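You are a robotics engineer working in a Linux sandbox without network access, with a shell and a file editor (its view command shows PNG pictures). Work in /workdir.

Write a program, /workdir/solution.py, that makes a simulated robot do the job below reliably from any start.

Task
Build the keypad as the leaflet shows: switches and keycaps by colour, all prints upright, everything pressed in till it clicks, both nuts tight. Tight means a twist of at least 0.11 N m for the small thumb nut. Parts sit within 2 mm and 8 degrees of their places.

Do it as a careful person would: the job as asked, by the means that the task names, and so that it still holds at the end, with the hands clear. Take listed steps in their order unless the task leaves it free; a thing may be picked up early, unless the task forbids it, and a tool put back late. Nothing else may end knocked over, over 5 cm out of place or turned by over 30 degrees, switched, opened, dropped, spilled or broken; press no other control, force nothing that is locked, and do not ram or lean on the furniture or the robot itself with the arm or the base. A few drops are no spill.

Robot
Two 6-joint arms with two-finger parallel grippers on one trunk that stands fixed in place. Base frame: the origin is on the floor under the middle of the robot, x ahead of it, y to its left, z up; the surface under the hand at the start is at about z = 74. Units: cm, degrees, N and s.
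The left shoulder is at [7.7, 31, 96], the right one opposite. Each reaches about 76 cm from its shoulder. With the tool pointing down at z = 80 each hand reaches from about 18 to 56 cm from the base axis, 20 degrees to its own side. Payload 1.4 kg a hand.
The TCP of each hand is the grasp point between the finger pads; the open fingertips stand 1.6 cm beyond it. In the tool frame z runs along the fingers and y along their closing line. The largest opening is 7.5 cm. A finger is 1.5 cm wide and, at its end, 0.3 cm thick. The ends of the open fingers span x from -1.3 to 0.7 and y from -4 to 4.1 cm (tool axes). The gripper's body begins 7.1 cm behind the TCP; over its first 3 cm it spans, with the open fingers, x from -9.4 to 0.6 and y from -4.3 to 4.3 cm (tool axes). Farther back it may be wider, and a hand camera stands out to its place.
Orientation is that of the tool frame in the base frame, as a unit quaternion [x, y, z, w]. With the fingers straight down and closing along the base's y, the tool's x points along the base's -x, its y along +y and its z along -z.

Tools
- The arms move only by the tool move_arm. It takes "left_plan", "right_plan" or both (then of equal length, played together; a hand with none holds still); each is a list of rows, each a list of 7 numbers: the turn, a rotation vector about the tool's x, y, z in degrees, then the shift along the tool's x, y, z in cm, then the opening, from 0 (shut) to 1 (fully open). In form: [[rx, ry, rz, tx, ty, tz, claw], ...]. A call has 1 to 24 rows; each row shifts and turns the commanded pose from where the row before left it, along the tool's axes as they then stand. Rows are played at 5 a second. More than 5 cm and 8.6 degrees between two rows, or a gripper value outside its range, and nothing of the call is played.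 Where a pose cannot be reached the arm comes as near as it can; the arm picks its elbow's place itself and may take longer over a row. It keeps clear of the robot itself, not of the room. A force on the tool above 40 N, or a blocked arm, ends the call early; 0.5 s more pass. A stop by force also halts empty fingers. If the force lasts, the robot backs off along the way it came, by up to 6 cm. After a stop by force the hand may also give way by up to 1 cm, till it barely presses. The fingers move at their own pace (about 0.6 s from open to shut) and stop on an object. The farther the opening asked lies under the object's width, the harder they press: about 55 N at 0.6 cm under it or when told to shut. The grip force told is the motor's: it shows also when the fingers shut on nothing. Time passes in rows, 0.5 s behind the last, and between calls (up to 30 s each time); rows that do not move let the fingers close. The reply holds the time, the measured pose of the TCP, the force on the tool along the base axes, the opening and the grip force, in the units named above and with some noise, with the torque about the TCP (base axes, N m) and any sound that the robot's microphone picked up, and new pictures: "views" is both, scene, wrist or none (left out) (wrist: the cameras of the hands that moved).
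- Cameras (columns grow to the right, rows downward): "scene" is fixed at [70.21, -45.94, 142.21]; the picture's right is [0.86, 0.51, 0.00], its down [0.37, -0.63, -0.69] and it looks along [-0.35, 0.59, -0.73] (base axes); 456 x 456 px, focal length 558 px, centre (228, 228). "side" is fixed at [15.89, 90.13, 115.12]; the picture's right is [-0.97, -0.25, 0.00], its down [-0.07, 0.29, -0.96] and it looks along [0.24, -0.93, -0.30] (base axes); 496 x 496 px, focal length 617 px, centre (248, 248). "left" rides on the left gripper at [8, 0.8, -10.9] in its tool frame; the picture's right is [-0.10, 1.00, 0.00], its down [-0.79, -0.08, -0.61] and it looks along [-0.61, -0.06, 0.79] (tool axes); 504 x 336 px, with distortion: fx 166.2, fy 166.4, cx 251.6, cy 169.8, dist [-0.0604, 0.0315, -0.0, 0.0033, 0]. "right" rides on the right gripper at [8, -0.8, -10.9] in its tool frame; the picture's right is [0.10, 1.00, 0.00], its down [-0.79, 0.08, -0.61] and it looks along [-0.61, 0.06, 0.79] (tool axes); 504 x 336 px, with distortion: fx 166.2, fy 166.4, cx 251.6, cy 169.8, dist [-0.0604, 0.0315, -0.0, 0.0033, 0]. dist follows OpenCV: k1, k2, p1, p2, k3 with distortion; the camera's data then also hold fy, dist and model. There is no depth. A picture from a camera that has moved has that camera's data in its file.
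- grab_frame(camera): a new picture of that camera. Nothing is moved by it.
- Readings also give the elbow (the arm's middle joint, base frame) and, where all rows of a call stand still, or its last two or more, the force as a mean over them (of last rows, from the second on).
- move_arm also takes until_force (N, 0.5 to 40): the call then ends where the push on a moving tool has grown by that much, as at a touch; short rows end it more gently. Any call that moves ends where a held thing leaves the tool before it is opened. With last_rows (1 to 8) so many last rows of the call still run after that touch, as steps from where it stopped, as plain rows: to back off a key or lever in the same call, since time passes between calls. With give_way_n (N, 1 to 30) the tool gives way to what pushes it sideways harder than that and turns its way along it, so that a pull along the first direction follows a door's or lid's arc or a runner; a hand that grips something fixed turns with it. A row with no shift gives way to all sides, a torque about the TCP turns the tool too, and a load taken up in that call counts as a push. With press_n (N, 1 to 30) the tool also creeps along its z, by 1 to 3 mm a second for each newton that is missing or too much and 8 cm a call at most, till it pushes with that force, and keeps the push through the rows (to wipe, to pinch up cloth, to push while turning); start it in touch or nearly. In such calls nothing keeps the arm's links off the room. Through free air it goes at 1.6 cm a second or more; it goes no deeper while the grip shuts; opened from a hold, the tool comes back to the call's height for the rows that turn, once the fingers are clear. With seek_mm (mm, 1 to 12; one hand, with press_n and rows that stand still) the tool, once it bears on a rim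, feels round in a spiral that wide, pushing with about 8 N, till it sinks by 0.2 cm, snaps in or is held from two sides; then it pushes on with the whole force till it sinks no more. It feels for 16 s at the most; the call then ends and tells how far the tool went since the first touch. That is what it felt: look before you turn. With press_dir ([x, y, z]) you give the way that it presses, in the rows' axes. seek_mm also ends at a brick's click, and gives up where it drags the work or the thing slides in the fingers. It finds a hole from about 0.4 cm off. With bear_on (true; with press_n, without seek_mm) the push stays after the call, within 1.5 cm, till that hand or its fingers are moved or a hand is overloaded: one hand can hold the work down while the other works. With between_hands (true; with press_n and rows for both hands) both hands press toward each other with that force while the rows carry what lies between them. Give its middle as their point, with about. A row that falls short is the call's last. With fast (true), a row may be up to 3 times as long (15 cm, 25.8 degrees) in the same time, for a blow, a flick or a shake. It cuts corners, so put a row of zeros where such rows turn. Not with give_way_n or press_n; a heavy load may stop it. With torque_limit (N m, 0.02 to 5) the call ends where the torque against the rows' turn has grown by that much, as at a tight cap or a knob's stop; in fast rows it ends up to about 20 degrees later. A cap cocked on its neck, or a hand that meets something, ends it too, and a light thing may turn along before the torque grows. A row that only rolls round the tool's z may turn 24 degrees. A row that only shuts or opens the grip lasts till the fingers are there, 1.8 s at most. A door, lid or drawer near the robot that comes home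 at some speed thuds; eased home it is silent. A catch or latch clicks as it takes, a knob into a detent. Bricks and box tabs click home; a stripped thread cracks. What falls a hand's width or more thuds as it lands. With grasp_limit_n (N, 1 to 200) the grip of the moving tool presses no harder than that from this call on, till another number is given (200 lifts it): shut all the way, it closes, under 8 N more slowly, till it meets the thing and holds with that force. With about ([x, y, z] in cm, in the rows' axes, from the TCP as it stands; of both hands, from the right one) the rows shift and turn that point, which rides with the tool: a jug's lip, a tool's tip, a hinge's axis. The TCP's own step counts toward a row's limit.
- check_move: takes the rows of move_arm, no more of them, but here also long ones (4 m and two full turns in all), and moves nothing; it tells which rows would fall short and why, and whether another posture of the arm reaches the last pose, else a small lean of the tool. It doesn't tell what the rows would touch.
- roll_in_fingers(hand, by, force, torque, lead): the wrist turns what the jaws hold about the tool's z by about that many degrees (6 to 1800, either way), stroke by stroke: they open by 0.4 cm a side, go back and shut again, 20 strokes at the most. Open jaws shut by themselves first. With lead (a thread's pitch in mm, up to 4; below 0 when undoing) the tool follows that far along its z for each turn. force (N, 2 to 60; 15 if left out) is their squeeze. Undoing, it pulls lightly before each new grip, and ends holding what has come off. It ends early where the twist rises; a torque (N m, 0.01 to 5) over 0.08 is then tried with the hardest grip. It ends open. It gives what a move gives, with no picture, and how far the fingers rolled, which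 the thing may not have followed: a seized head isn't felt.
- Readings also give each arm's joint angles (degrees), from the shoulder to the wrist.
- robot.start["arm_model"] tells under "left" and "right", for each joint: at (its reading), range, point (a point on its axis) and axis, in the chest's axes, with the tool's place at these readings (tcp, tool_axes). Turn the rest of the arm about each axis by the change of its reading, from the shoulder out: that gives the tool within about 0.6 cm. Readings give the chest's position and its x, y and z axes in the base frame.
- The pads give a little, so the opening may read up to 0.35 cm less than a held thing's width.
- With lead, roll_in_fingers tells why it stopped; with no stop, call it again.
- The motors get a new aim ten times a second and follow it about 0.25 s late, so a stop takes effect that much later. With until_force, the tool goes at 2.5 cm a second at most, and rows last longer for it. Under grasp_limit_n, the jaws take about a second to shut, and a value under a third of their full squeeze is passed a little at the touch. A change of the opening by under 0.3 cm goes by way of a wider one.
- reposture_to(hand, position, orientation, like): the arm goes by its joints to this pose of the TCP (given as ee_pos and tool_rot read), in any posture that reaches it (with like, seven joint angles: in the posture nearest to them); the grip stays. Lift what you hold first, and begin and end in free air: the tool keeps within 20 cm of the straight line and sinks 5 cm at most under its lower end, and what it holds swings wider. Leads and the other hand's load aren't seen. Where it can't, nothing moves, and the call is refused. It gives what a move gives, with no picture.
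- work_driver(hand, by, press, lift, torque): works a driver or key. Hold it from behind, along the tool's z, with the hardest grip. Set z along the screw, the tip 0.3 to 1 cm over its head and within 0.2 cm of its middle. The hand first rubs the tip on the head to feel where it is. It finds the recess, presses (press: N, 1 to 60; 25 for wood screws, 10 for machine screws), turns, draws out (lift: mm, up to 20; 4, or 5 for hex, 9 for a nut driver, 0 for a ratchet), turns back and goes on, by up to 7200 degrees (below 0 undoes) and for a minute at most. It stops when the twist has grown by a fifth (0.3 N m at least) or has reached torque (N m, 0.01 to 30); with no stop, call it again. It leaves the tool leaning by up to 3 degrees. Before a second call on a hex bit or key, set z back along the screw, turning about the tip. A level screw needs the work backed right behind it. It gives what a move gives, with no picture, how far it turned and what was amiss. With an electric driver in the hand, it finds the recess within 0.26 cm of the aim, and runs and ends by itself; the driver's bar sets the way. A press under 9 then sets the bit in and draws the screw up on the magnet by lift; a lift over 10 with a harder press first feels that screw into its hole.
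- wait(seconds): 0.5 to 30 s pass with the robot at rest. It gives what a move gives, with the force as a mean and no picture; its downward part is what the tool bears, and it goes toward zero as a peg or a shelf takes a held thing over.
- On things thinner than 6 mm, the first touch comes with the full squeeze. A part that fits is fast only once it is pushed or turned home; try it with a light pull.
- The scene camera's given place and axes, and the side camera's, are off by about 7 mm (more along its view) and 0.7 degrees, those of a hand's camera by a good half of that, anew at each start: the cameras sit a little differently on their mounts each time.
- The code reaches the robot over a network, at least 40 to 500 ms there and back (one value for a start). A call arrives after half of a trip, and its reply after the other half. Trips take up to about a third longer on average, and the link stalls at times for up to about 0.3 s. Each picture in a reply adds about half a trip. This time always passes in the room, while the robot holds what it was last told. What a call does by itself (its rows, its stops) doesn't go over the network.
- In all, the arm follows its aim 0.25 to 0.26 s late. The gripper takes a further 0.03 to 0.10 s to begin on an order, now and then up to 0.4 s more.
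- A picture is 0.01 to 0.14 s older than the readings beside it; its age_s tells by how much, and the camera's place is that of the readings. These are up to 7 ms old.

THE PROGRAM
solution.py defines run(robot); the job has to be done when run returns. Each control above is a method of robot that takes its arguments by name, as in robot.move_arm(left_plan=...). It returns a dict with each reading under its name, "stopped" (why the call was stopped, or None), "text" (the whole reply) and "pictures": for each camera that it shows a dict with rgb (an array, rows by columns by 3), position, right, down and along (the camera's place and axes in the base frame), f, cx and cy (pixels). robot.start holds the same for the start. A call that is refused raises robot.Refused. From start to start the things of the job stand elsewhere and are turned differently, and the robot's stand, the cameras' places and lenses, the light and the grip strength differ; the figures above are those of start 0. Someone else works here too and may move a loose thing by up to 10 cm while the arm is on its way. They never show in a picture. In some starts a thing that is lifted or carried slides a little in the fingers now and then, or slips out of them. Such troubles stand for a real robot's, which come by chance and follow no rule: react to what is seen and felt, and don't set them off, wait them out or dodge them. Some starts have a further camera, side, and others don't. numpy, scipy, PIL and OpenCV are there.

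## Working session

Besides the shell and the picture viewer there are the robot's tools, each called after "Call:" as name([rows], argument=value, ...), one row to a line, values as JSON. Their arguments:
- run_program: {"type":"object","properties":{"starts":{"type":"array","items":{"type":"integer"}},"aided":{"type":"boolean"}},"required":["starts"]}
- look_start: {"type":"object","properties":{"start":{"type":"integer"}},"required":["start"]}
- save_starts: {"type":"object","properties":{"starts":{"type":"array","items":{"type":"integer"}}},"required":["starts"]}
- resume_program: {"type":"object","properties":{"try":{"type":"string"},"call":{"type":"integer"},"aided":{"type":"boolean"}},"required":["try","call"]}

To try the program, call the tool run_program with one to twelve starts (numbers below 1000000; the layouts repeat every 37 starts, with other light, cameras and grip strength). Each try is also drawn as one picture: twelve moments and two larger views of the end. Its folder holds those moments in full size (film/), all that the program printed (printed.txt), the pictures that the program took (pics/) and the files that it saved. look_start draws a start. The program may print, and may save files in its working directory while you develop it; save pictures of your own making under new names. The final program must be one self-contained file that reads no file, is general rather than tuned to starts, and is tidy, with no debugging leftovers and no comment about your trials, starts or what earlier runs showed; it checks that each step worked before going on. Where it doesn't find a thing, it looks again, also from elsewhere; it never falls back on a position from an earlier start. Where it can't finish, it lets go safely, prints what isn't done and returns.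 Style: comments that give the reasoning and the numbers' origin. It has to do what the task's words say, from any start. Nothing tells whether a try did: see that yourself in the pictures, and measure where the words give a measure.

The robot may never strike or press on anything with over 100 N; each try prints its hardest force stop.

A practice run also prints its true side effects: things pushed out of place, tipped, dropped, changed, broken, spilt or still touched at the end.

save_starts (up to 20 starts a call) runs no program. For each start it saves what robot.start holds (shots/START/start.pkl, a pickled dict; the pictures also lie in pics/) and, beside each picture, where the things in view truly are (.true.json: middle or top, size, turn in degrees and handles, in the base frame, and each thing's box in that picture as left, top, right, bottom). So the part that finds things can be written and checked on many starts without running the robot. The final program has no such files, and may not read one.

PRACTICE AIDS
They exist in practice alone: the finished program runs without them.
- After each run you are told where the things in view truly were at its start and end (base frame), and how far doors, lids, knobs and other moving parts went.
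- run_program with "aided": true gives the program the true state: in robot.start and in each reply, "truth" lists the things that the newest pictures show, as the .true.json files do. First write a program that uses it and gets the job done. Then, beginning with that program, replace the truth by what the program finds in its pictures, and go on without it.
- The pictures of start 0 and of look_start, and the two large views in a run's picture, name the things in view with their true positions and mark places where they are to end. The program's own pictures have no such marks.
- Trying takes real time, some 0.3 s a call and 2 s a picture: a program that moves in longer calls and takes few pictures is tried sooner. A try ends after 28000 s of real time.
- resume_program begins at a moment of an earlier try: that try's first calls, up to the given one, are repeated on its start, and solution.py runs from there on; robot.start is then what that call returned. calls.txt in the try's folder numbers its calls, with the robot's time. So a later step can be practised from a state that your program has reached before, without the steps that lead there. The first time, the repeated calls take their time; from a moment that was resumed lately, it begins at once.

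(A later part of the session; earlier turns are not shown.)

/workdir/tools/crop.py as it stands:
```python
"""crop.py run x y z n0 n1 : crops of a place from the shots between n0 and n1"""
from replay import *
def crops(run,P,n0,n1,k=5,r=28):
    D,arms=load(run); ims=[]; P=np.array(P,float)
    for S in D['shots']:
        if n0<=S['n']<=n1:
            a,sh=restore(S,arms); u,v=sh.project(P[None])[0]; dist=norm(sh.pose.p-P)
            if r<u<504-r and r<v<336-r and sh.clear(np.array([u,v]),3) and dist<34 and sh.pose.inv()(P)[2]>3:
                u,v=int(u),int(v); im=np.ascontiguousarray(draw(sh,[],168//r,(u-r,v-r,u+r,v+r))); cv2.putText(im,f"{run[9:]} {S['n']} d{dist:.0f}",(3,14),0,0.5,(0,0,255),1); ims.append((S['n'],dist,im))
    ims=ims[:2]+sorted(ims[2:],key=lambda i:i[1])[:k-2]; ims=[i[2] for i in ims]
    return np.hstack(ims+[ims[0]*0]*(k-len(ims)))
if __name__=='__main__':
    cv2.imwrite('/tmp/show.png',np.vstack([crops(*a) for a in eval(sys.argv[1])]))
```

Call:
run_program(starts=[81,82,83,84,88,89,90,91,92,97,98,99], aided=true)

```text
start 81: the program ran to its end; ended at 709 s after 446 calls; force stops 0; side effects: none; picture: runs/034_start81/film.png
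truly, at the start (base frame, cm): keypad base middle [52.2, 10.1, 75.7], turned 176.0 degrees; keypad circuit board middle [30.9, 19.0, 76.2], turned -66.0 degrees; switch plate middle [53.1, -8.6, 75.3], turned 141.0 degrees; small thumb nut middle [62.2, 25.6, 74.5], turned 144.0 degrees; black knob middle [52.5, 1.9, 74.7], turned 50.0 degrees; black knob middle [59.6, 17.7, 74.7], turned 128.0 degrees; blue display module middle [47.0, -14.3, 74.6], turned 179.0 degrees; purple controller module middle [33.5, 28.0, 74.8], turned -162.0 degrees; blue key switch middle [43.4, 28.3, 74.8], turned -89.0 degrees; blue keycap middle [39.2, -0.7, 74.5], turned -5.0 degrees; green key switch middle [38.5, 18.0, 74.8], turned -108.0 degrees; green keycap middle [46.6, -4.1, 74.5], turned -71.0 degrees; yellow key switch middle [63.8, 18.7, 74.8], turned -49.0 degrees; yellow keycap middle [46.7, 2.2, 74.5], turned -69.0 degrees; orange key switch middle [43.2, 22.3, 74.8], turned -68.0 degrees; orange keycap middle [62.9, -10.7, 74.5], turned -81.0 degrees
truly, at the end (base frame, cm): keypad base middle [52.2, 10.1, 75.7], turned 176.0 degrees; keypad circuit board middle [30.6, 19.3, 76.2], turned -67.0 degrees; switch plate middle [53.1, -8.6, 75.3], turned 141.0 degrees; small thumb nut middle [43.2, 18.3, 74.5], turned 69.0 degrees; black knob middle [52.5, 1.9, 74.7], turned 50.0 degrees; black knob middle [59.6, 17.7, 74.7], turned 128.0 degrees; blue display module middle [47.0, -14.3, 74.6], turned 179.0 degrees; purple controller module middle [48.3, 23.7, 74.9], turned 1.0 degrees; blue key switch middle [43.4, 28.3, 74.8], turned -89.0 degrees; blue keycap middle [38.9, 8.8, 74.9], turned 151.0 degrees; green key switch middle [41.4, 13.5, 74.8], turned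 -129.0 degrees; green keycap middle [46.6, -4.1, 74.5], turned -71.0 degrees; yellow key switch middle [63.8, 18.7, 74.8], turned -49.0 degrees; yellow keycap middle [46.7, 2.2, 74.5], turned -69.0 degrees; orange key switch middle [43.2, 22.3, 74.8], turned -68.0 degrees; orange keycap middle [62.9, -10.7, 74.5], turned -81.0 degrees
Not finished: the purple controller is nowhere to be seen. Still to do: green board, white plate, brass nut, brass nut, navy display, purple controller, blue switch, green switch, yellow switch, orange switch, red switch, white switch, blue cap, green cap, yellow cap, orange cap, red cap, white cap, black knob, black knob

start 82: the program ran to its end; ended at 294 s after 199 calls; force stops 0; side effects: none; picture: runs/034_start82/film.png
truly, at the start (base frame, cm): keypad base middle [42.0, 6.9, 75.7], turned -85.0 degrees; keypad circuit board middle [29.0, 18.3, 76.2], turned -90.0 degrees; switch plate middle [28.3, -6.9, 75.4], turned -86.0 degrees; small thumb nut middle [56.5, 24.2, 74.5], turned 45.0 degrees; black knob middle [23.0, 16.6, 74.7], turned 112.0 degrees; black knob middle [52.8, 11.1, 74.7], turned 81.0 degrees; blue display module middle [30.6, 6.1, 74.6], turned 69.0 degrees; purple controller module middle [53.7, 2.8, 74.8], turned -1.0 degrees; blue key switch middle [52.4, 26.1, 74.8], turned -102.0 degrees; blue keycap middle [50.2, -2.0, 74.5], turned 27.0 degrees; green key switch middle [34.8, 15.3, 74.8], turned -172.0 degrees; green keycap middle [48.8, 4.7, 74.5], turned -84.0 degrees; yellow key switch middle [48.2, 23.5, 74.8], turned -68.0 degrees; yellow keycap middle [35.3, 3.1, 74.5], turned -105.0 degrees; orange key switch middle [36.6, 19.3, 74.8], turned -139.0 degrees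; orange keycap middle [53.8, -6.2, 74.5], turned -98.0 degrees
truly, at the end (base frame, cm): keypad base middle [42.0, 6.9, 75.7], turned -85.0 degrees; keypad circuit board middle [29.0, 18.3, 76.2], turned -90.0 degrees; switch plate middle [28.2, -7.0, 75.4], turned -86.0 degrees; small thumb nut middle [56.5, 24.2, 74.5], turned 45.0 degrees; black knob middle [23.0, 16.6, 74.7], turned 112.0 degrees; small thumb nut middle [35.0, -5.1, 74.5], turned 127.0 degrees; black knob middle [34.6, 5.9, 75.0], turned 14.0 degrees; blue display module middle [30.4, 6.0, 74.6], turned 69.0 degrees; purple controller module middle [53.7, 2.8, 74.8], turned -1.0 degrees; blue key switch middle [52.4, 26.1, 74.8], turned -102.0 degrees; blue keycap middle [50.2, -2.0, 74.5], turned 27.0 degrees; green key switch middle [34.8, 15.3, 74.8], turned -172.0 degrees; green keycap middle [48.8, 4.7, 74.5], turned -84.0 degrees; yellow key switch middle [40.3, -12.1, 74.8], turned 5.0 degrees; yellow keycap middle [35.3, 3.1, 74.5], turned -105.0 degrees; orange key switch middle [36.6, 19.3, 74.8], turned -139.0 degrees
The keypad is built.

start 83: the program ran to its end; ended at 291 s after 202 calls; force stops 0; side effects: none; picture: runs/034_start83/film.png
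truly, at the start (base frame, cm): keypad base middle [46.0, 7.8, 75.7], turned -90.0 degrees; keypad circuit board middle [32.4, 16.5, 76.2], turned 92.0 degrees; switch plate middle [44.3, -9.6, 75.2], turned 153.0 degrees; small thumb nut middle [61.5, 13.1, 74.5], turned 90.0 degrees; black knob middle [52.4, 10.6, 74.7], turned -155.0 degrees; small thumb nut middle [62.0, -6.6, 74.5], turned -4.0 degrees; black knob middle [62.3, 26.8, 74.7], turned -77.0 degrees; blue display module middle [57.6, 20.8, 74.6], turned -174.0 degrees; purple controller module middle [59.6, 7.9, 74.8], turned -19.0 degrees; blue key switch middle [45.8, 30.2, 74.8], turned -49.0 degrees; blue keycap middle [54.1, 2.9, 74.5], turned -100.0 degrees; green key switch middle [40.7, 22.4, 74.8], turned -97.0 degrees; green keycap middle [52.1, -7.7, 74.5], turned -88.0 degrees; yellow key switch middle [56.2, 26.4, 74.8], turned -57.0 degrees; yellow keycap middle [56.3, -5.7, 74.5], turned 64.0 degrees; orange key switch middle [53.7, 15.0, 74.8], turned 120.0 degrees
truly, at the end (base frame, cm): keypad base middle [46.0, 7.8, 75.7], turned -90.0 degrees; keypad circuit board middle [32.4, 16.5, 76.2], turned 92.0 degrees; switch plate middle [44.3, -9.6, 75.2], turned 153.0 degrees; small thumb nut middle [61.5, 13.1, 74.5], turned 90.0 degrees; black knob middle [40.1, 9.3, 75.0], turned -179.0 degrees; small thumb nut middle [62.0, -6.6, 74.5], turned -4.0 degrees; black knob middle [62.3, 26.8, 74.7], turned -77.0 degrees; blue display module middle [57.6, 20.8, 74.6], turned -174.0 degrees; purple controller module middle [59.6, 7.9, 74.8], turned -19.0 degrees; blue key switch middle [45.8, 30.2, 74.8], turned -49.0 degrees; blue keycap middle [29.2, 0.2, 74.5], turned -153.0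 degrees; green key switch middle [37.1, -13.7, 74.8], turned 177.0 degrees; green keycap middle [52.1, -7.7, 74.5], turned -88.0 degrees; yellow key switch middle [56.2, 26.4, 74.8], turned -57.0 degrees; yellow keycap middle [56.3, -5.7, 74.5], turned 64.0 degrees; orange key switch middle [53.7, 15.0, 74.8], turned 120.0 degrees
The keypad is built.

start 84: the program ran to its end; ended at 311 s after 199 calls; force stops 0; side effects: none; picture: runs/034_start84/film.png
truly, at the start (base frame, cm): keypad base middle [47.1, 8.7, 75.7], turned -90.0 degrees; keypad circuit board middle [30.0, 22.9, 76.1], turned -88.0 degrees; switch plate middle [32.3, -4.0, 75.4], turned -89.0 degrees; small thumb nut middle [59.9, 26.0, 74.5], turned -100.0 degrees; black knob middle [57.1, 29.9, 74.7], turned -1.0 degrees; small thumb nut middle [55.2, -2.7, 74.5], turned -63.0 degrees; black knob middle [56.6, 8.9, 74.7], turned 93.0 degrees; blue display module middle [39.9, 25.1, 74.6], turned -91.0 degrees; purple controller module middle [62.3, 11.2, 74.8], turned -57.0 degrees; blue key switch middle [57.7, 21.0, 74.8], turned -166.0 degrees; blue keycap middle [40.0, 3.1, 74.5], turned -69.0 degrees; green key switch middle [41.1, 16.7, 74.8], turned 26.0 degrees; green keycap middle [60.8, 1.9, 74.5], turned -42.0 degrees; yellow key switch middle [44.6, 28.9, 74.8], turned -13.0 degrees; yellow keycap middle [44.2, -4.7, 74.5], turned 111.0 degrees; orange key switch middle [48.8, 20.4, 74.8], turned -85.0 degrees
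truly, at the end (base frame, cm): keypad base middle [47.1, 8.7, 75.7], turned -90.0 degrees; keypad circuit board middle [30.0, 22.9, 76.1], turned -88.0 degrees; switch plate middle [32.1, -3.8, 75.4], turned -88.0 degrees; small thumb nut middle [59.9, 26.0, 74.5], turned -100.0 degrees; black knob middle [57.1, 29.9, 74.7], turned -1.0 degrees; small thumb nut middle [41.7, 14.6, 74.5], turned 73.0 degrees; black knob middle [56.6, 8.9, 74.7], turned 93.0 degrees; blue display module middle [39.9, 25.1, 74.6], turned -91.0 degrees; purple controller module middle [62.3, 11.2, 74.8], turned -57.0 degrees; blue key switch middle [57.7, 21.0, 74.8], turned -166.0 degrees; blue keycap middle [40.0, 3.1, 74.5], turned -69.0 degrees; green key switch middle [41.1, 16.7, 74.8], turned 26.0 degrees; green keycap middle [60.8, 1.9, 74.5], turned -42.0 degrees; yellow key switch middle [44.6, 28.9, 74.8], turned -13.0 degrees; yellow keycap middle [44.2, -4.7, 74.5], turned 111.0 degrees; orange key switch middle [48.8, 20.4, 74.8], turned -85.0 degrees
The keypad is built.

start 88: the program ran to its end; ended at 309 s after 197 calls; force stops 0; side effects: none; picture: runs/034_start88/film.png
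truly, at the start (base frame, cm): keypad base middle [38.8, -8.9, 75.7], turned -92.0 degrees; keypad circuit board middle [37.1, -24.2, 76.1], turned 176.0 degrees; switch plate middle [22.7, 1.4, 75.4], turned -106.0 degrees; small thumb nut middle [53.3, 10.0, 74.5], turned -149.0 degrees; black knob middle [46.3, 7.9, 74.7], turned -69.0 degrees; small thumb nut middle [54.3, -31.0, 74.5], turned 1.0 degrees; black knob middle [31.1, -4.5, 74.7], turned 135.0 degrees; blue display module middle [47.2, -10.1, 74.6], turned -35.0 degrees; purple controller module middle [48.6, -15.9, 74.8], turned 17.0 degrees; blue key switch middle [41.3, 3.6, 74.8], turned -65.0 degrees; blue keycap middle [42.3, -20.7, 74.5], turned -98.0 degrees; green key switch middle [31.8, 8.2, 74.8], turned -97.0 degrees; green keycap middle [37.0, -20.7, 74.5], turned -82.0 degrees; yellow key switch middle [34.2, 13.8, 74.8], turned -44.0 degrees; yellow keycap middle [31.7, -20.7, 74.5], turned -92.0 degrees; orange key switch middle [36.8, 2.8, 74.8], turned -100.0 degrees
truly, at the end (base frame, cm): keypad base middle [38.8, -8.9, 75.7], turned -92.0 degrees; keypad circuit board middle [37.1, -24.2, 76.1], turned 176.0 degrees; switch plate middle [22.7, 1.4, 75.4], turned -106.0 degrees; small thumb nut middle [34.1, -10.5, 74.5], turned 144.0 degrees; black knob middle [46.3, 7.9, 74.7], turned -69.0 degrees; small thumb nut middle [54.3, -31.0, 74.5], turned 1.0 degrees; black knob middle [31.1, -4.5, 74.7], turned 135.0 degrees; blue display module middle [47.2, -10.1, 74.6], turned -35.0 degrees; purple controller module middle [48.6, -15.9, 74.8], turned 17.0 degrees; blue key switch middle [41.3, 3.6, 74.8], turned -65.0 degrees; blue keycap middle [41.8, 17.1, 74.5],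 turned 26.0 degrees; green key switch middle [32.2, 2.9, 74.7], turned 88.0 degrees; green keycap middle [37.0, -20.7, 74.5], turned -82.0 degrees; yellow key switch middle [34.2, 13.8, 74.8], turned -44.0 degrees; yellow keycap middle [31.7, -20.7, 74.5], turned -92.0 degrees; orange key switch middle [36.8, 2.8, 74.8], turned -100.0 degrees
The keypad is built.

start 89: the program ran to its end; ended at 189 s after 111 calls; force stops 0; side effects: none; picture: runs/034_start89/film.png
truly, at the start (base frame, cm): keypad base middle [41.0, -2.2, 75.7], turned -90.0 degrees; keypad circuit board middle [27.7, 7.4, 76.2], turned -81.0 degrees; switch plate middle [29.3, -12.7, 75.4], turned -96.0 degrees; small thumb nut middle [56.5, 7.9, 74.5], turned -74.0 degrees; black knob middle [23.9, 18.9, 74.7], turned -78.0 degrees; small thumb nut middle [48.0, -16.8, 74.5], turned 115.0 degrees; black knob middle [54.5, -23.8, 74.7], turned -69.0 degrees; blue display module middle [56.1, -8.4, 74.6], turned 72.0 degrees; purple controller module middle [53.5, 2.7, 74.8], turned -84.0 degrees; blue key switch middle [52.5, 15.1, 74.8], turned -92.0 degrees; blue keycap middle [51.5, -5.8, 74.5], turned -174.0 degrees; green key switch middle [37.5, 11.6, 74.8], turned -26.0 degrees; green keycap middle [54.1, -13.8, 74.5], turned -106.0 degrees; yellow key switch middle [51.5, 19.4, 74.8], turned -38.0 degrees; yellow keycap middle [38.0, -14.3, 74.5], turned 73.0 degrees; orange key switch middle [47.5, -2.3, 74.8], turned -116.0 degrees
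truly, at the end (base frame, cm): keypad base middle [41.0, -2.2, 75.7], turned -90.0 degrees; keypad circuit board middle [27.7, 7.4, 76.2], turned -81.0 degrees; switch plate middle [29.4, -12.7, 75.4], turned -95.0 degrees; small thumb nut middle [56.5, 7.9, 74.5], turned -74.0 degrees; black knob middle [23.9, 18.9, 74.7], turned -78.0 degrees; small thumb nut middle [44.3, -22.1, 74.7], turned 178.0 degrees; black knob middle [48.4, -23.5, 75.0], turned -67.0 degrees; blue display module middle [56.1, -8.4, 74.6], turned 72.0 degrees; purple controller module middle [53.5, 2.7, 74.8], turned -84.0 degrees; blue key switch middle [52.5, 15.1, 74.8], turned -92.0 degrees; blue keycap middle [51.5, -5.8, 74.5], turned -174.0 degrees; green key switch middle [37.5, 11.6, 74.8], turned -26.0 degrees; green keycap middle [54.1, -13.8, 74.5], turned -106.0 degrees; yellow key switch middle [51.5, 19.4, 74.8], turned -38.0 degrees; yellow keycap middle [38.0, -14.3, 74.5], turned 73.0 degrees; orange key switch middle [47.5, -2.3, 74.8], turned -116.0 degrees
The keypad is built.

start 90: the program ran to its end; ended at 239 s after 158 calls; force stops 0; side effects: none; picture: runs/034_start90/film.png
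truly, at the start (base frame, cm): keypad base middle [37.2, 12.2, 75.7], turned -87.0 degrees; keypad circuit board middle [23.1, 25.8, 76.2], turned -91.0 degrees; switch plate middle [24.2, -2.1, 75.2], turned 88.0 degrees; small thumb nut middle [41.8, 30.5, 74.5], turned 53.0 degrees; black knob middle [50.8, 30.3, 74.7], turned 25.0 degrees; small thumb nut middle [46.1, -6.2, 74.5], turned -139.0 degrees; black knob middle [26.3, 11.3, 74.7], turned 103.0 degrees; blue display module middle [50.3, 6.1, 74.6], turned -163.0 degrees; purple controller module middle [51.4, 15.4, 74.8], turned -9.0 degrees; blue key switch middle [37.4, 33.7, 74.8], turned 3.0 degrees; blue keycap middle [43.9, 11.2, 74.5], turned 104.0 degrees; green key switch middle [29.7, 22.5, 74.8], turned 171.0 degrees; green keycap middle [43.2, 0.7, 74.5], turned -86.0 degrees; yellow key switch middle [53.5, 25.2, 74.8], turned -175.0 degrees; yellow keycap middle [36.3, 0.5, 74.5], turned -96.0 degrees; orange key switch middle [29.9, 27.4, 74.8], turned -32.0 degrees
truly, at the end (base frame, cm): keypad base middle [37.2, 12.2, 75.7], turned -87.0 degrees; keypad circuit board middle [23.1, 25.8, 76.2], turned -91.0 degrees; switch plate middle [24.2, -2.1, 75.2], turned 88.0 degrees; small thumb nut middle [41.8, 30.5, 74.5], turned 53.0 degrees; black knob middle [50.8, 30.3, 74.7], turned 25.0 degrees; small thumb nut middle [46.1, -6.2, 74.5], turned -139.0 degrees; black knob middle [31.6, 1.0, 75.0], turned -31.0 degrees; blue display module middle [44.8, 19.9, 74.6], turned 179.0 degrees; purple controller module middle [51.4, 15.4, 74.8], turned -9.0 degrees; blue key switch middle [37.4, 33.7, 74.8], turned 3.0 degrees; blue keycap middle [48.8, 3.4, 74.5], turned 111.0 degrees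; green key switch middle [46.6, 24.8, 74.8], turned 177.0 degrees; green keycap middle [43.2, 0.7, 74.5], turned -86.0 degrees; yellow key switch middle [53.5, 25.2, 74.8], turned -175.0 degrees; yellow keycap middle [36.3, 0.5, 74.5], turned -96.0 degrees; orange key switch middle [30.0, 27.4, 74.8], turned -32.0 degrees
The keypad is built.

start 91: the program ran to its end; ended at 408 s after 259 calls; force stops 0; side effects: none; picture: runs/034_start91/film.png
truly, at the start (base frame, cm): keypad base middle [39.8, 8.7, 75.7], turned -102.0 degrees; keypad circuit board middle [28.6, 14.8, 76.2], turned -90.0 degrees; switch plate middle [50.8, -9.3, 74.2], turned 173.0 degrees; small thumb nut middle [57.3, 29.9, 74.5], turned -123.0 degrees; black knob middle [44.7, 25.9, 74.7], turned -46.0 degrees; small thumb nut middle [53.1, -5.8, 74.5], turned -72.0 degrees; black knob middle [47.1, 18.9, 74.7], turned -14.0 degrees; blue display module middle [54.8, 6.1, 74.6], turned 97.0 degrees; purple controller module middle [51.1, 14.9, 74.8], turned -179.0 degrees; blue key switch middle [31.6, 26.1, 74.8], turned 128.0 degrees; blue keycap middle [48.1, 4.6, 74.5], turned -72.0 degrees; green key switch middle [37.2, 23.0, 74.8], turned -129.0 degrees; green keycap middle [40.2, -5.8, 74.5], turned -4.0 degrees; yellow key switch middle [53.5, 29.4, 74.8], turned -30.0 degrees; yellow keycap middle [35.7, -6.6, 74.5], turned 140.0 degrees; orange key switch middle [43.0, 21.5, 74.8], turned -87.0 degrees
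truly, at the end (base frame, cm): keypad base middle [39.8, 8.7, 75.7], turned -102.0 degrees; keypad circuit board middle [28.6, 14.8, 76.2], turned -90.0 degrees; switch plate middle [50.8, -9.3, 74.2], turned 173.0 degrees; small thumb nut middle [57.3, 29.9, 74.5], turned -123.0 degrees; black knob middle [44.7, 25.9, 74.7], turned -46.0 degrees; small thumb nut middle [53.1, -5.8, 74.5], turned -72.0 degrees; black knob middle [47.1, 18.9, 74.7], turned -14.0 degrees; blue display module middle [54.8, 6.1, 74.6], turned 97.0 degrees; purple controller module middle [50.9, 24.2, 74.9], turned -179.0 degrees; blue key switch middle [31.6, 26.1, 74.8], turned 128.0 degrees; blue keycap middle [48.1, 4.6, 74.5], turned -72.0 degrees; green key switch middle [37.2, 23.0, 74.8], turned -129.0 degrees; green keycap middle [40.2, -5.8, 74.5], turned -4.0 degrees; yellow key switch middle [53.5, 29.4, 74.8], turned -30.0 degrees; yellow keycap middle [35.7, -6.6, 74.5], turned 140.0 degrees; orange key switch middle [43.0, 21.5, 74.8], turned -87.0 degrees
Not finished: the purple controller is nowhere to be seen. Still to do: green board, white plate, brass nut, brass nut, navy display, purple controller, blue switch, green switch, yellow switch, orange switch, red switch, white switch, blue cap, green cap, yellow cap, orange cap, red cap, white cap, black knob, black knob

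start 92: the program ran to its end; ended at 328 s after 212 calls; force stops 4, the hardest at 44 N; side effects: none; picture: runs/034_start92/film.png
truly, at the start (base frame, cm): keypad base middle [46.0, 2.8, 75.7], turned -90.0 degrees; keypad circuit board middle [33.0, 12.2, 76.2], turned -98.0 degrees; switch plate middle [38.1, -12.3, 75.3], turned -179.0 degrees; small thumb nut middle [57.1, 23.7, 74.5], turned 53.0 degrees; black knob middle [66.5, 24.3, 74.7], turned -140.0 degrees; small thumb nut middle [59.8, -15.1, 74.5], turned -143.0 degrees; black knob middle [52.3, 11.8, 74.7], turned -108.0 degrees; blue display module middle [63.0, -0.8, 74.6], turned 39.0 degrees; purple controller module middle [66.2, -19.2, 74.8], turned 103.0 degrees; blue key switch middle [36.6, 25.4, 74.8], turned 157.0 degrees; blue keycap middle [52.6, -8.5, 74.5], turned -155.0 degrees; green key switch middle [41.0, 14.8, 74.8], turned 162.0 degrees; green keycap middle [41.8, -13.4, 74.6], turned 57.0 degrees; yellow key switch middle [63.2, 13.2, 74.8], turned -92.0 degrees; yellow keycap middle [39.3, -2.2, 74.5], turned 87.0 degrees; orange key switch middle [52.7, 6.2, 74.8], turned -82.0 degrees
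truly, at the end (base frame, cm): keypad base middle [46.0, 2.8, 75.7], turned -90.0 degrees; keypad circuit board middle [32.4, 12.5, 76.2], turned -92.0 degrees; switch plate middle [38.1, -12.2, 75.3], turned -179.0 degrees; small thumb nut middle [57.1, 23.7, 74.5], turned 53.0 degrees; black knob middle [66.5, 24.3, 74.7], turned -140.0 degrees; small thumb nut middle [59.8, -15.1, 74.5], turned -143.0 degrees; black knob middle [52.3, 11.8, 74.7], turned -108.0 degrees; blue display module middle [63.0, -0.8, 74.6], turned 39.0 degrees; purple controller module middle [66.2, -19.2, 74.8], turned 103.0 degrees; blue key switch middle [36.6, 25.4, 74.8], turned 157.0 degrees; blue keycap middle [52.6, -8.5, 74.5], turned -155.0 degrees; green key switch middle [41.0, 14.8, 74.8], turned 162.0 degrees; green keycap middle [41.8, -13.4, 74.5], turned 57.0 degrees; yellow key switch middle [42.4, 24.1, 74.8], turned -24.0 degrees; yellow keycap middle [39.3, -2.2, 74.5], turned 87.0 degrees; orange key switch middle [52.7, 6.2, 74.8], turned -82.0 degrees
The keypad is built.

start 97: the program ran to its end; ended at 186 s after 117 calls; force stops 0; side effects: none; picture: runs/034_start97/film.png
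truly, at the start (base frame, cm): keypad base middle [46.0, 7.8, 75.7], turned -90.0 degrees; keypad circuit board middle [34.0, 18.3, 76.2], turned -90.0 degrees; switch plate middle [55.1, -6.2, 75.3], turned 89.0 degrees; small thumb nut middle [51.8, 19.1, 74.5], turned -166.0 degrees; black knob middle [62.3, 3.7, 74.7], turned 51.0 degrees; small thumb nut middle [64.8, -17.5, 74.5], turned 179.0 degrees; black knob middle [51.9, 6.3, 74.7], turned 51.0 degrees; blue display module middle [58.5, 9.8, 74.6], turned -41.0 degrees; purple controller module middle [28.0, 10.3, 74.8], turned 120.0 degrees; blue key switch middle [44.3, 29.1, 74.8], turned 15.0 degrees; blue keycap middle [53.7, 0.2, 74.5], turned -87.0 degrees; green key switch middle [40.9, 22.0, 74.8], turned 139.0 degrees; green keycap middle [47.5, -6.1, 74.5], turned -24.0 degrees; yellow key switch middle [58.8, 22.6, 74.8], turned -117.0 degrees; yellow keycap middle [40.1, 5.9, 74.5], turned 4.0 degrees; orange key switch middle [55.2, 22.7, 74.8], turned -109.0 degrees
truly, at the end (base frame, cm): keypad base middle [46.0, 7.8, 75.7], turned -90.0 degrees; keypad circuit board middle [34.0, 18.3, 76.2], turned -90.0 degrees; switch plate middle [55.1, -6.2, 75.3], turned 89.0 degrees; small thumb nut middle [51.8, 19.1, 74.5], turned -166.0 degrees; black knob middle [62.3, 3.7, 74.7], turned 51.0 degrees; small thumb nut middle [64.8, -17.5, 74.5], turned 179.0 degrees; black knob middle [29.3, -1.2, 75.0], turned -29.0 degrees; blue display module middle [45.0, 18.9, 74.6], turned -3.0 degrees; purple controller module middle [28.0, 10.3, 74.8], turned 120.0 degrees; blue key switch middle [44.3, 29.1, 74.8], turned 15.0 degrees; blue keycap middle [53.7, 0.2, 74.5], turned -87.0 degrees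; green key switch middle [40.9, 22.0, 74.8], turned 139.0 degrees; green keycap middle [47.5, -6.1, 74.5], turned -24.0 degrees; yellow key switch middle [58.8, 22.6, 74.8], turned -117.0 degrees; yellow keycap middle [40.1, 5.9, 74.5], turned 4.0 degrees; orange key switch middle [55.2, 22.7, 74.8], turned -109.0 degrees
The keypad is built.

start 98: the program ran to its end; ended at 506 s after 308 calls; force stops 0; side effects: none; picture: runs/034_start98/film.png
truly, at the start (base frame, cm): keypad base middle [36.0, -2.2, 75.7], turned -90.0 degrees; keypad circuit board middle [20.6, -0.4, 76.2], turned 117.0 degrees; switch plate middle [42.9, -18.1, 75.1], turned 170.0 degrees; small thumb nut middle [42.0, 16.9, 74.5], turned -145.0 degrees; black knob middle [42.8, 4.6, 74.7], turned -126.0 degrees; black knob middle [48.8, 17.0, 74.7], turned -76.0 degrees; blue display module middle [43.5, -0.8, 74.6], turned 121.0 degrees; purple controller module middle [51.7, -6.0, 74.8], turned -177.0 degrees; blue key switch middle [30.5, 18.5, 74.8], turned -2.0 degrees; blue keycap middle [42.4, -10.9, 74.5], turned 118.0 degrees; green key switch middle [37.6, 16.1, 74.8], turned -45.0 degrees; green keycap middle [30.3, -16.2, 74.5], turned -59.0 degrees; yellow key switch middle [37.0, 19.9, 74.8], turned 143.0 degrees; yellow keycap middle [27.3, -0.9, 74.5], turned 70.0 degrees; orange key switch middle [47.2, 4.8, 74.8], turned 35.0 degrees; orange keycap middle [51.0, -11.1, 74.5], turned -93.0 degrees
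truly, at the end (base frame, cm): keypad base middle [36.0, -2.2, 75.7], turned -90.0 degrees; keypad circuit board middle [20.6, -0.4, 76.2], turned 117.0 degrees; switch plate middle [42.7, -18.1, 75.0], turned 165.0 degrees; small thumb nut middle [40.8, 21.1, 74.5], turned -110.0 degrees; black knob middle [42.8, 4.6, 74.7], turned -126.0 degrees; black knob middle [48.6, 17.4, 74.7], turned -79.0 degrees; blue display module middle [43.5, -0.8, 74.6], turned 121.0 degrees; purple controller module middle [45.5, -6.5, 74.9], turned 30.0 degrees; blue key switch middle [30.5, 18.5, 74.8], turned -2.0 degrees; blue keycap middle [42.4, -10.9, 74.5], turned 118.0 degrees; green key switch middle [37.6, 16.1, 74.8], turned -45.0 degrees; green keycap middle [30.3, -16.2, 74.5], turned -59.0 degrees; yellow key switch middle [37.0, 19.9, 74.8], turned 143.0 degrees; yellow keycap middle [27.3, -0.9, 74.5], turned 70.0 degrees; orange key switch middle [47.2, 4.8, 74.8], turned 35.0 degrees; orange keycap middle [51.0, -11.1, 74.5], turned -93.0 degrees
Not finished: the purple controller is nowhere to be seen. Still to do: green board, white plate, brass nut, brass nut, navy display, purple controller, blue switch, green switch, yellow switch, orange switch, red switch, white switch, blue cap, green cap, yellow cap, orange cap, red cap, white cap, black knob, black knob

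start 99: the program ran to its end; ended at 390 s after 227 calls; force stops 0; side effects: none; picture: runs/034_start99/film.png
truly, at the start (base frame, cm): keypad base middle [36.5, 9.3, 75.7], turned -89.0 degrees; keypad circuit board middle [29.1, -8.2, 76.1], turned 176.0 degrees; switch plate middle [50.7, 20.1, 75.1], turned -102.0 degrees; small thumb nut middle [51.3, 28.8, 74.7], turned -108.0 degrees; black knob middle [47.2, 6.5, 74.7], turned -159.0 degrees; small thumb nut middle [42.8, 2.3, 74.5], turned -94.0 degrees; black knob middle [55.8, -8.5, 74.7], turned 165.0 degrees; blue display module middle [54.1, 7.0, 74.6], turned -18.0 degrees; purple controller module middle [51.2, -0.1, 74.8], turned -16.0 degrees; blue key switch middle [39.9, 28.7, 74.8], turned 89.0 degrees; blue keycap middle [55.9, -3.8, 74.5], turned 52.0 degrees; green key switch middle [43.0, 16.5, 74.8], turned 18.0 degrees; green keycap middle [46.0, -2.6, 74.5], turned 141.0 degrees; yellow key switch middle [47.9, 15.6, 74.8], turned -56.0 degrees; yellow keycap middle [40.2, -5.1, 74.5], turned 92.0 degrees; orange key switch middle [43.2, 11.4, 74.8], turned -117.0 degrees
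truly, at the end (base frame, cm): keypad base middle [36.5, 9.3, 75.7], turned -89.0 degrees; keypad circuit board middle [29.0, -8.0, 76.0], turned 177.0 degrees; switch plate middle [50.7, 20.1, 75.1], turned -102.0 degrees; small thumb nut middle [51.3, 28.8, 74.7], turned -108.0 degrees; black knob middle [42.5, 20.6, 75.0], turned 170.0 degrees; small thumb nut middle [42.8, 2.3, 74.5], turned -94.0 degrees; black knob middle [55.8, -8.5, 74.7], turned 165.0 degrees; blue display module middle [54.1, 7.0, 74.6], turned -18.0 degrees; purple controller module middle [51.2, -0.1, 74.8], turned -16.0 degrees; blue key switch middle [39.9, 28.7, 74.8], turned 89.0 degrees; blue keycap middle [55.9, -3.8, 74.5], turned 52.0 degrees; green key switch middle [43.0, 16.5, 74.8], turned 18.0 degrees; green keycap middle [46.0, -2.6, 74.5], turned 141.0 degrees; yellow key switch middle [47.9, 15.6, 74.8], turned -56.0 degrees; yellow keycap middle [40.2, -5.1, 74.5], turned 92.0 degrees; orange key switch middle [43.2, 11.4, 74.8], turned -117.0 degrees
The keypad is built.
```

```bash
cd /workdir/runs; for d in 034_start*; do echo "== $d"; grep -E "TIPPED|stray!|  right|FOUND|TROUBLE|CRASH|missing|!!" $d/log.txt | sed -E 's/\[n ([0-9]+) t [^]]*\]/n\1/; s/TROUBLE the //; s/small thumb //g; s/ yaw [-0-9.]+//' | grep -v "had fallen" | cut -c1-175 | head -16; done
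```

```text
== 034_start81
  missing [('nut', 'brass'), ('nut', 'brass'), ('cap', 'green'), ('cap', 'red')]
TIPPED cap blue [37.32 7.31 74.85 tilt 71.0] n57
  stray! blue cap 0.87 [37.70 8.26 74.95 tilt 103.2] n75
  right blue cap cost 9.84 left 0 0.25 -32 39 tilt 103.16 -> 32.16
  TROUBLE a finger stands on something n85
  stray! blue cap 0.88 [37.74 8.23 74.95 tilt 102.8] n101
  right blue cap cost 9.69 left 0 0.25 -32 39 tilt 102.82 -> 31.82
  TROUBLE a finger stands on something n111
  stray! blue cap 0.89 [37.71 8.24 75.00 tilt 103.9] n127
  right blue cap cost 10.16 left 0 0.25 -32 39 tilt 103.87 -> 32.87
  TROUBLE a finger stands on something n137
  stray! blue cap 0.86 [37.71 8.24 75.00 tilt 102.8] n153
  right blue cap cost 9.66 left 0 0.25 -32 39 tilt 102.75 -> 31.75
  TROUBLE a finger stands on something n163
  stray! nut 0.00 None n191
TIPPED nut brass [43.72 16.91 74.75 tilt 71.0] n217
== 034_start82
  missing []
TIPPED nut brass [34.68 -5.49 74.75 tilt 71.0] n48
  stray! nut 0.75 [33.67 -4.42 74.75 tilt 92.5] n66
  right nut cost 8.91 right 180 0.25 -32 39 tilt 92.49 -> 21.49
FOUND nut [33.89 -4.83 74.00 tilt 0.0] [0.] [('nut', [56.5, 24.2], 0.0, 0), ('nut', [35.0, -5.1], 0.0, 180)] n97
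TIPPED knob black [34.40 8.36 74.91 tilt 71.0] n114
FOUND knob [21.73 16.74 74.00 tilt 0.0] [0.] [('black knob', [23.0, 16.6], 0.0, 0), ('black knob', [35.8, 6.8], -0.4, 86)] n126
TIPPED switch yellow [34.40 8.36 74.59 tilt 71.0] n140
  stray! yellow switch 0.66 [31.92 8.40 74.82 tilt 99.5] n158
  right yellow switch cost 10.86 right 180 0.75 39 -32 tilt 99.48 -> 28.48
FOUND yellow switch [39.26 -11.74 74.00 tilt 0.0] [0.] [('yellow key switch', [40.3, -12.1], 0.0, 0)] n194
== 034_start83
  missing [('cap', 'red')]
TIPPED knob black [39.20 11.56 74.91 tilt 71.0] n54
FOUND knob [39.98 9.83 74.00 tilt 0.0] [0.] [('black knob', [39.8, 9.3], -0.4, 90), ('black knob', [62.3, 26.8], 0.0, 0)] n69
TIPPED switch green [39.20 16.36 74.59 tilt 71.0] n84
  stray! green switch 0.76 [39.39 15.59 74.79 tilt 100.2] n102
  right green switch cost 8.60 right 180 0.25 39 -32 tilt 100.24 -> 29.24
FOUND green switch [37.67 -13.06 74.00 tilt 0.0] [0.] [('green key switch', [37.1, -13.7], 0.0, 0)] n129
TIPPED cap blue [39.20 16.36 74.85 tilt 71.0] n152
  stray! blue cap 0.86 [39.20 15.46 74.93 tilt 104.2] n170
  right blue cap cost 10.30 right 180 0.25 39 -32 tilt 104.17 -> 33.18
FOUND blue cap [29.39 0.67 74.00 tilt 0.0] [1.96 0.48 2.06 0.48] [('blue keycap', [29.2, 0.2], 0.0, 0)] n198
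== 034_start84
  missing [('nut', 'brass'), ('switch', 'white')]
TIPPED switch white [39.48 11.49 74.59 tilt 71.0] n60
  stray! white switch 0.00 None n90
  stray! white switch 0.00 None n123
  stray! white switch 0.00 None n139
FOUND white switch [64.18 -28.62 74.00 tilt 0.0] [0.] [] n154
  jaws did not close on the white cap as they should n167
TIPPED nut brass [39.48 11.49 74.75 tilt 71.0] n183
FOUND nut [60.60 24.75 74.00 tilt 0.0] [0.] [('nut', [59.9, 26.0], 0.0, 0), ('nut', [41.7, 14.6], 0.0, 180)] n195
== 034_start88
  missing [('nut', 'brass'), ('display', 'navy'), ('switch', 'white'), ('cap', 'yellow'), ('cap', 'red')]
TIPPED switch green [32.80 2.49 74.59 tilt 71.0] n50
FOUND green switch [32.75 4.05 74.00 tilt 0.0] [0.] [('green key switch', [32.2, 2.9], -0.2, 101)] n65
TIPPED cap blue [42.40 19.56 74.85 tilt 71.0] n84
  stray! blue cap 0.89 [42.74 18.59 74.99 tilt 100.8] n102
  right blue cap cost 8.83 left 0 0.25 -32 39 tilt 100.79 -> 29.80
FOUND blue cap [41.81 18.76 74.00 tilt 0.0] [1.57 0.41 1.57 0.42] [('blue keycap', [41.8, 17.1], 0.0, 0)] n127
TIPPED nut brass [34.40 9.96 74.75 tilt 71.0] n142
  stray! nut 0.75 [34.43 9.56 74.74 tilt 84.5] n160
  right nut cost 3.93 right 0 0.25 39 -32 tilt 84.53 -> 13.53
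FOUND nut [35.09 -9.17 74.00 tilt 0.0] [0.] [('nut', [34.1, -10.5], 0.0, 180), ('nut', [54.3, -31.0], 0.0, 0)] n193
== 034_start89
  missing []
  TROUBLE a finger stands on something n43
TIPPED nut brass [44.00 -23.16 74.75 tilt 71.0] n62
FOUND nut [56.90 7.71 74.00 tilt 0.0] [0.] [('nut', [56.5, 7.9], 0.0, 0), ('nut', [43.7, -22.2], -0.3, 90)] n75
TIPPED knob black [44.26 -23.04 74.91 tilt 71.0] n92
FOUND knob [48.95 -23.54 74.00 tilt 0.0] [0.] [('black knob', [23.9, 18.9], 0.0, 0), ('black knob', [48.4, -23.5], -0.2, 90)] n107
== 034_start90
  missing [('board', 'green')]
TIPPED display navy [44.00 21.16 74.67 tilt 71.0] n51
FOUND display [44.18 21.15 74.00 tilt 0.0] [0.   1.22] [('blue display module', [44.8, 19.9], 0.0, 0)] n63
TIPPED knob black [30.94 0.96 74.91 tilt 71.0] n81
FOUND knob [31.57 1.67 74.00 tilt 0.0] [0.] [('black knob', [50.8, 30.3], 0.0, 0), ('black knob', [31.6, 1.0], -0.4, 86)] n96
TIPPED switch green [42.40 16.89 74.59 tilt 71.0] n111
  stray! green switch 0.71 [42.40 17.89 74.87 tilt 100.5] n129
  right green switch cost 8.70 left 180 0.25 39 -32 tilt 100.49 -> 29.49
FOUND green switch [45.64 26.10 74.00 tilt 0.0] [0.] [('green key switch', [46.6, 24.8], 0.0, 0)] n154
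== 034_start91
  missing [('nut', 'brass')]
TIPPED controller purple [50.40 24.36 74.80 tilt 71.0] n49
  stray! controller 0.00 None n85
  !! 109 ['stopped in row 10 (right hand): the arm was blocked; the commanded pose is now the measured one']
  stray! controller 0.00 None n139
  stray! controller 0.00 None n187
== 034_start92
  missing [('cap', 'green')]
TIPPED switch yellow [44.28 24.29 74.59 tilt 71.0] n48
  stray! yellow switch 0.85 [44.00 23.69 74.95 tilt 104.1] n66
  right yellow switch cost 10.29 left 180 0.25 39 -32 tilt 104.14 -> 33.15
FOUND yellow switch [44.16 23.15 74.00 tilt 0.0] [0.] [('yellow key switch', [42.4, 24.1], 0.0, 0)] n96
TIPPED cap red [40.31 -19.12 74.85 tilt 71.0] n111
  stray! red cap 0.79 [46.21 -18.35 74.94 tilt 104.4] n129
  right red cap cost 21.45 right 180 0.25 24 -32 tilt 104.36 -> 48.36
  jaws did not close on the red cap as they should n137
  stray! red cap 0.67 [50.88 -24.20 74.96 tilt 104.1] n153
  right red cap cost 15.32 right 180 0.25 39 -32 tilt 104.08 -> 33.09
  !! 160 ['stopped in row 3 (right hand): the force on the tool passed its limit at 42 N (the readings are from after the stop); the commanded pose is now the measured one']
  !! 163 ['stopped in row 3 (right hand): the force on the tool passed its limit at 42 N (the readings are from after the stop); the commanded pose is now the measured one']
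  TROUBLE a finger stands on something n163
  stray! red cap 0.67 [50.87 -24.23 74.95 tilt 103.5] n179
  right red cap cost 14.52 right 180 0.25 39 -32 tilt 103.45 -> 32.45
== 034_start97
  missing [('cap', 'blue'), ('cap', 'orange')]
  jaws did not close on the red cap as they should n49
TIPPED display navy [44.00 20.09 74.67 tilt 71.0] n68
FOUND display [43.86 20.01 74.00 tilt 0.0] [0.89 0.  ] [('blue display module', [45.0, 18.9], 0.0, 0)] n80
TIPPED knob black [29.88 0.29 74.91 tilt 71.0] n95
FOUND knob [28.96 -0.38 74.00 tilt 0.0] [0.] [('black knob', [62.3, 3.7], 0.0, 0), ('black knob', [29.3, -1.2], -0.4, 86)] n112
== 034_start98
  missing [('nut', 'brass')]
TIPPED nut brass [37.11 9.12 74.75 tilt 71.0] n53
  stray! nut 0.81 [37.95 9.22 74.63 tilt 84.8] n71
  right nut cost 3.98 left 180 0.25 -32 39 tilt 84.78 -> 13.78
FOUND nut [41.33 19.14 74.00 tilt 0.0] [0.] [('nut', [40.8, 21.1], 0.0, 0), ('nut', [46.1, -17.3], -0.1, 8)] n99
TIPPED controller purple [43.72 -7.71 74.80 tilt 71.0] n115
  stray! controller 0.00 None n186
  stray! controller 0.00 None n207
== 034_start99
  missing [('nut', 'brass'), ('switch', 'yellow')]
TIPPED knob black [44.00 22.76 74.91 tilt 71.0] n49
FOUND knob [44.57 21.25 74.00 tilt 0.0] [0.] [('black knob', [42.5, 20.6], -0.4, 86), ('black knob', [55.8, -8.5], 0.0, 0)] n64
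  !! 96 ['stopped in row 17 (left hand): the arm was blocked; the commanded pose is now the measured one']
  stray! yellow switch 0.62 [28.33 -27.34 74.43 tilt 41.7] n128
  TROUBLE no hand can take up the yellow switch n128
TIPPED cap red [40.80 23.24 74.85 tilt 71.0] n144
  stray! red cap 0.25 [29.46 42.21 74.63 tilt 29.0] n162
  stray! red cap 0.44 [28.79 -25.45 74.84 tilt 72.7] n183
  stray! red cap 0.93 [40.76 24.11 74.93 tilt 103.5] n199
  right red cap cost 14.05 left 0 0.25 -24 39 tilt 103.46 -> 40.47
FOUND red cap [39.85 24.39 74.00 tilt 0.0] [1.32 2.14 1.32 1.15] [] n223
```

```bash
cd /workdir/runs; grep -hE "adopt|identify" 034_start{83,88,89,90,99}/log.txt | grep -E "knob|green switch" | cut -c1-110; grep -hE "identify" 033_start*/log.txt | awk '{for(i=1;i<=NF;i++) if($i=="votes") print $(i-1)}' | sort -n | awk '{a[NR]=$1} END{print NR, a[1],a[3],a[int(NR*.03)],a[int(NR*.1)],a[int(NR*.2)],a[int(NR*.5)]}'; grep -B3 -A1 '!! 109' 034_start91/log.txt | cut -c1-120; grep -B3 '!! 96' 034_start99/log.txt | cut -c1-120; grep -A3 -m1 "  right" 034_start81/log.txt | cut -c1-150; cd ../tools; python crop.py "[('034_start91',(50.9,24.2,74.8),50,100),('034_start98',(45.5,-6.5,74.8),116,150),('034_start84',(39.5,11.5,74.7),61,95),('034_start99',(28.3,-27.3,74.7),100,130),('034_start81',(37.7,8.2,74.7),58,90),('034_start83',(39.9,9.4,74.8),55,70)]"
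```

```text
  adopt knob [39.96 9.85 74.00 yaw -0.0 tilt 0.0] 0.49
  identify knob -> knob 0.49 votes [0.]
  adopt green switch [37.68 -13.12 74.00 yaw 0.5 tilt 0.0] 0.96
  adopt knob [46.58 9.78 74.00 yaw -0.0 tilt 0.0] 0.80
  adopt green switch [32.72 4.00 74.00 yaw 20.6 tilt 0.0] 0.46
  identify green switch -> green switch 0.59 votes [0.]
  adopt knob [49.01 -23.47 74.00 yaw -0.0 tilt 0.0] 0.59
  identify knob -> knob 0.67 votes [0.]
  adopt knob [31.50 1.65 74.00 yaw -0.0 tilt 0.0] 0.49
  identify knob -> knob 0.62 votes [0.]
  adopt green switch [45.69 26.10 74.00 yaw -1.3 tilt 0.0] 1.05
  adopt knob [44.53 21.21 74.00 yaw 0.0 tilt 0.0] 0.42
  identify knob -> knob 0.51 votes [0.]
356 0.00 0.09 0.23 0.47 0.72 1.01
  search controller purple [28.4 26. ] 0
  stray? controller 0.00 None
  search controller purple [ 60.4 -26. ] 0
  !! 109 ['stopped in row 10 (right hand): the arm was blocked; the commanded pose is now the measured one']
  stray? controller 0.00 None
  stray? yellow switch 0.25 [51.33 20.86 77.67 yaw -95.6 tilt 133.9]
  search switch yellow [63.6 26. ] 0
  adopt yellow switch [42.89 -4.24 74.00 yaw -0.5 tilt 0.0] 0.41
  !! 96 ['stopped in row 17 (left hand): the arm was blocked; the commanded pose is now the measured one']
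  right blue cap cost 9.84 left 0 0.25 -32 39 tilt 103.16 -> 32.16
  lowered 0 [ 1.32  0.17 -0.48] [-0.34  0.22 -1.07]
  TROUBLE a finger stands on something [n 85 t 152 real 183 cpu 15 loose 0]
  truth [('blue keycap', [38.9, 8.8], -0.1, 105)]Traceback (most recent call last):
  File "/workdir/tools/crop.py", line 13, in <module>
    cv2.imwrite('/tmp/show.png',np.vstack([crops(*a) for a in eval(sys.argv[1])]))
                                           ~~~~~^^^^
  File "/workdir/tools/crop.py", line 11, in crops
    return np.hstack(ims+[ims[0]*0]*(k-len(ims)))
                          ~~~^^^
IndexError: list index out of range
```

View /tmp/show.png

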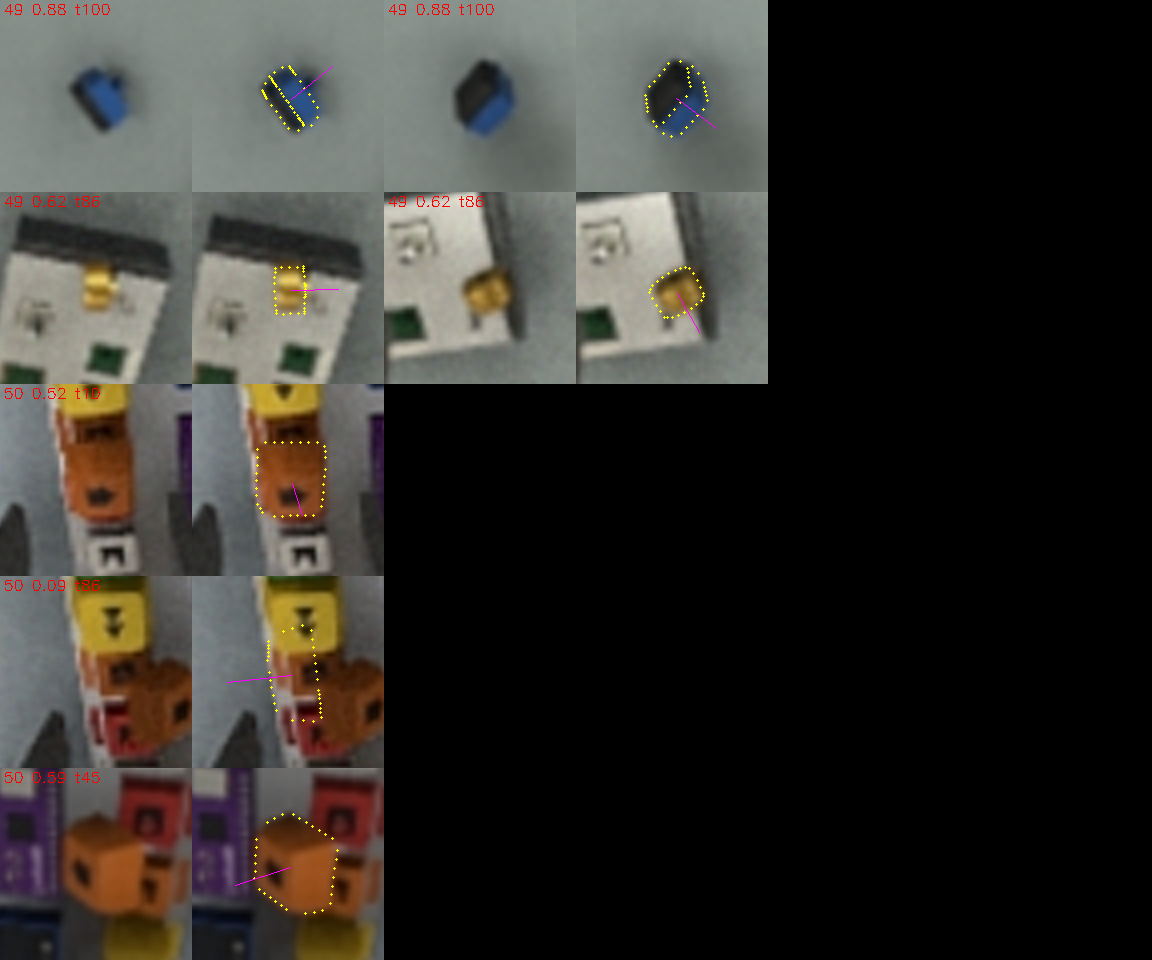

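```bash
cd /workdir/tools; sed -i 's/ims+\[ims\[0\]\*0\]\*(k-len(ims)))/ims+[np.zeros((2*r*(168\/\/r),)*2+(3,),np.uint8)]*(k-len(ims)))/; s/if __name__/if __name__/; s/np.vstack(\[crops(\*a) for a in eval(sys.argv\[1\])\])/cv2.resize(np.vstack([crops(*a) for a in eval(sys.argv[1])]),None,fx=0.6,fy=0.6,interpolation=cv2.INTER_AREA)/' crop.py; python crop.py "[('034_start91',(50.6,24.3,74.8),50,100),('034_start98',(44.5,-7,74.8),116,150),('034_start84',(39.5,11.5,74.7),61,95),('034_start99',(28.3,-27.3,74.7),100,130),('034_start81',(37.7,8.2,74.7),58,90),('034_start83',(39.9,9.8,74.8),55,70)]"; grep -E "^(10[6-9]|110) " ../runs/034_start91/calls.txt | cut -c1-200;  grep -E "^(9[4-7]) " ../runs/034_start99/calls.txt | cut -c1-200; grep -E "search|stray" ../runs/034_start84/log.txt | head -14 | cut -c1-100
```

```text
106 178.2 s move_arm
107 179.1 s move_arm
108 179.3 s check_move
109 181.8 s move_arm
110 181.9 s check_move
94 171.0 s move_arm
95 171.7 s check_move
96 176.4 s move_arm
97 176.7 s check_move
  search switch white [34.4  8. ] 0
  search switch white [39.43 11.12 74.59] 0
  stray? white switch 0.00 None
  search switch white [34.4  8. ] 0
  stray? white switch 0.00 None
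  search switch white [52.4  8. ] 0
  stray? white switch 0.86 [39.38 10.79 74.83 yaw -29.5 tilt 98.3]
  stray! white switch 0.00 None [n 90 t 153 real 193 cpu 17 loose 0]
  search switch white [66.4  8. ] 0
  stray? white switch 0.00 None
  search switch white [66.4 26. ] 0
  stray? white switch 0.00 None
  search switch white [52.4 26. ] 0
  stray? white switch 0.00 None
```

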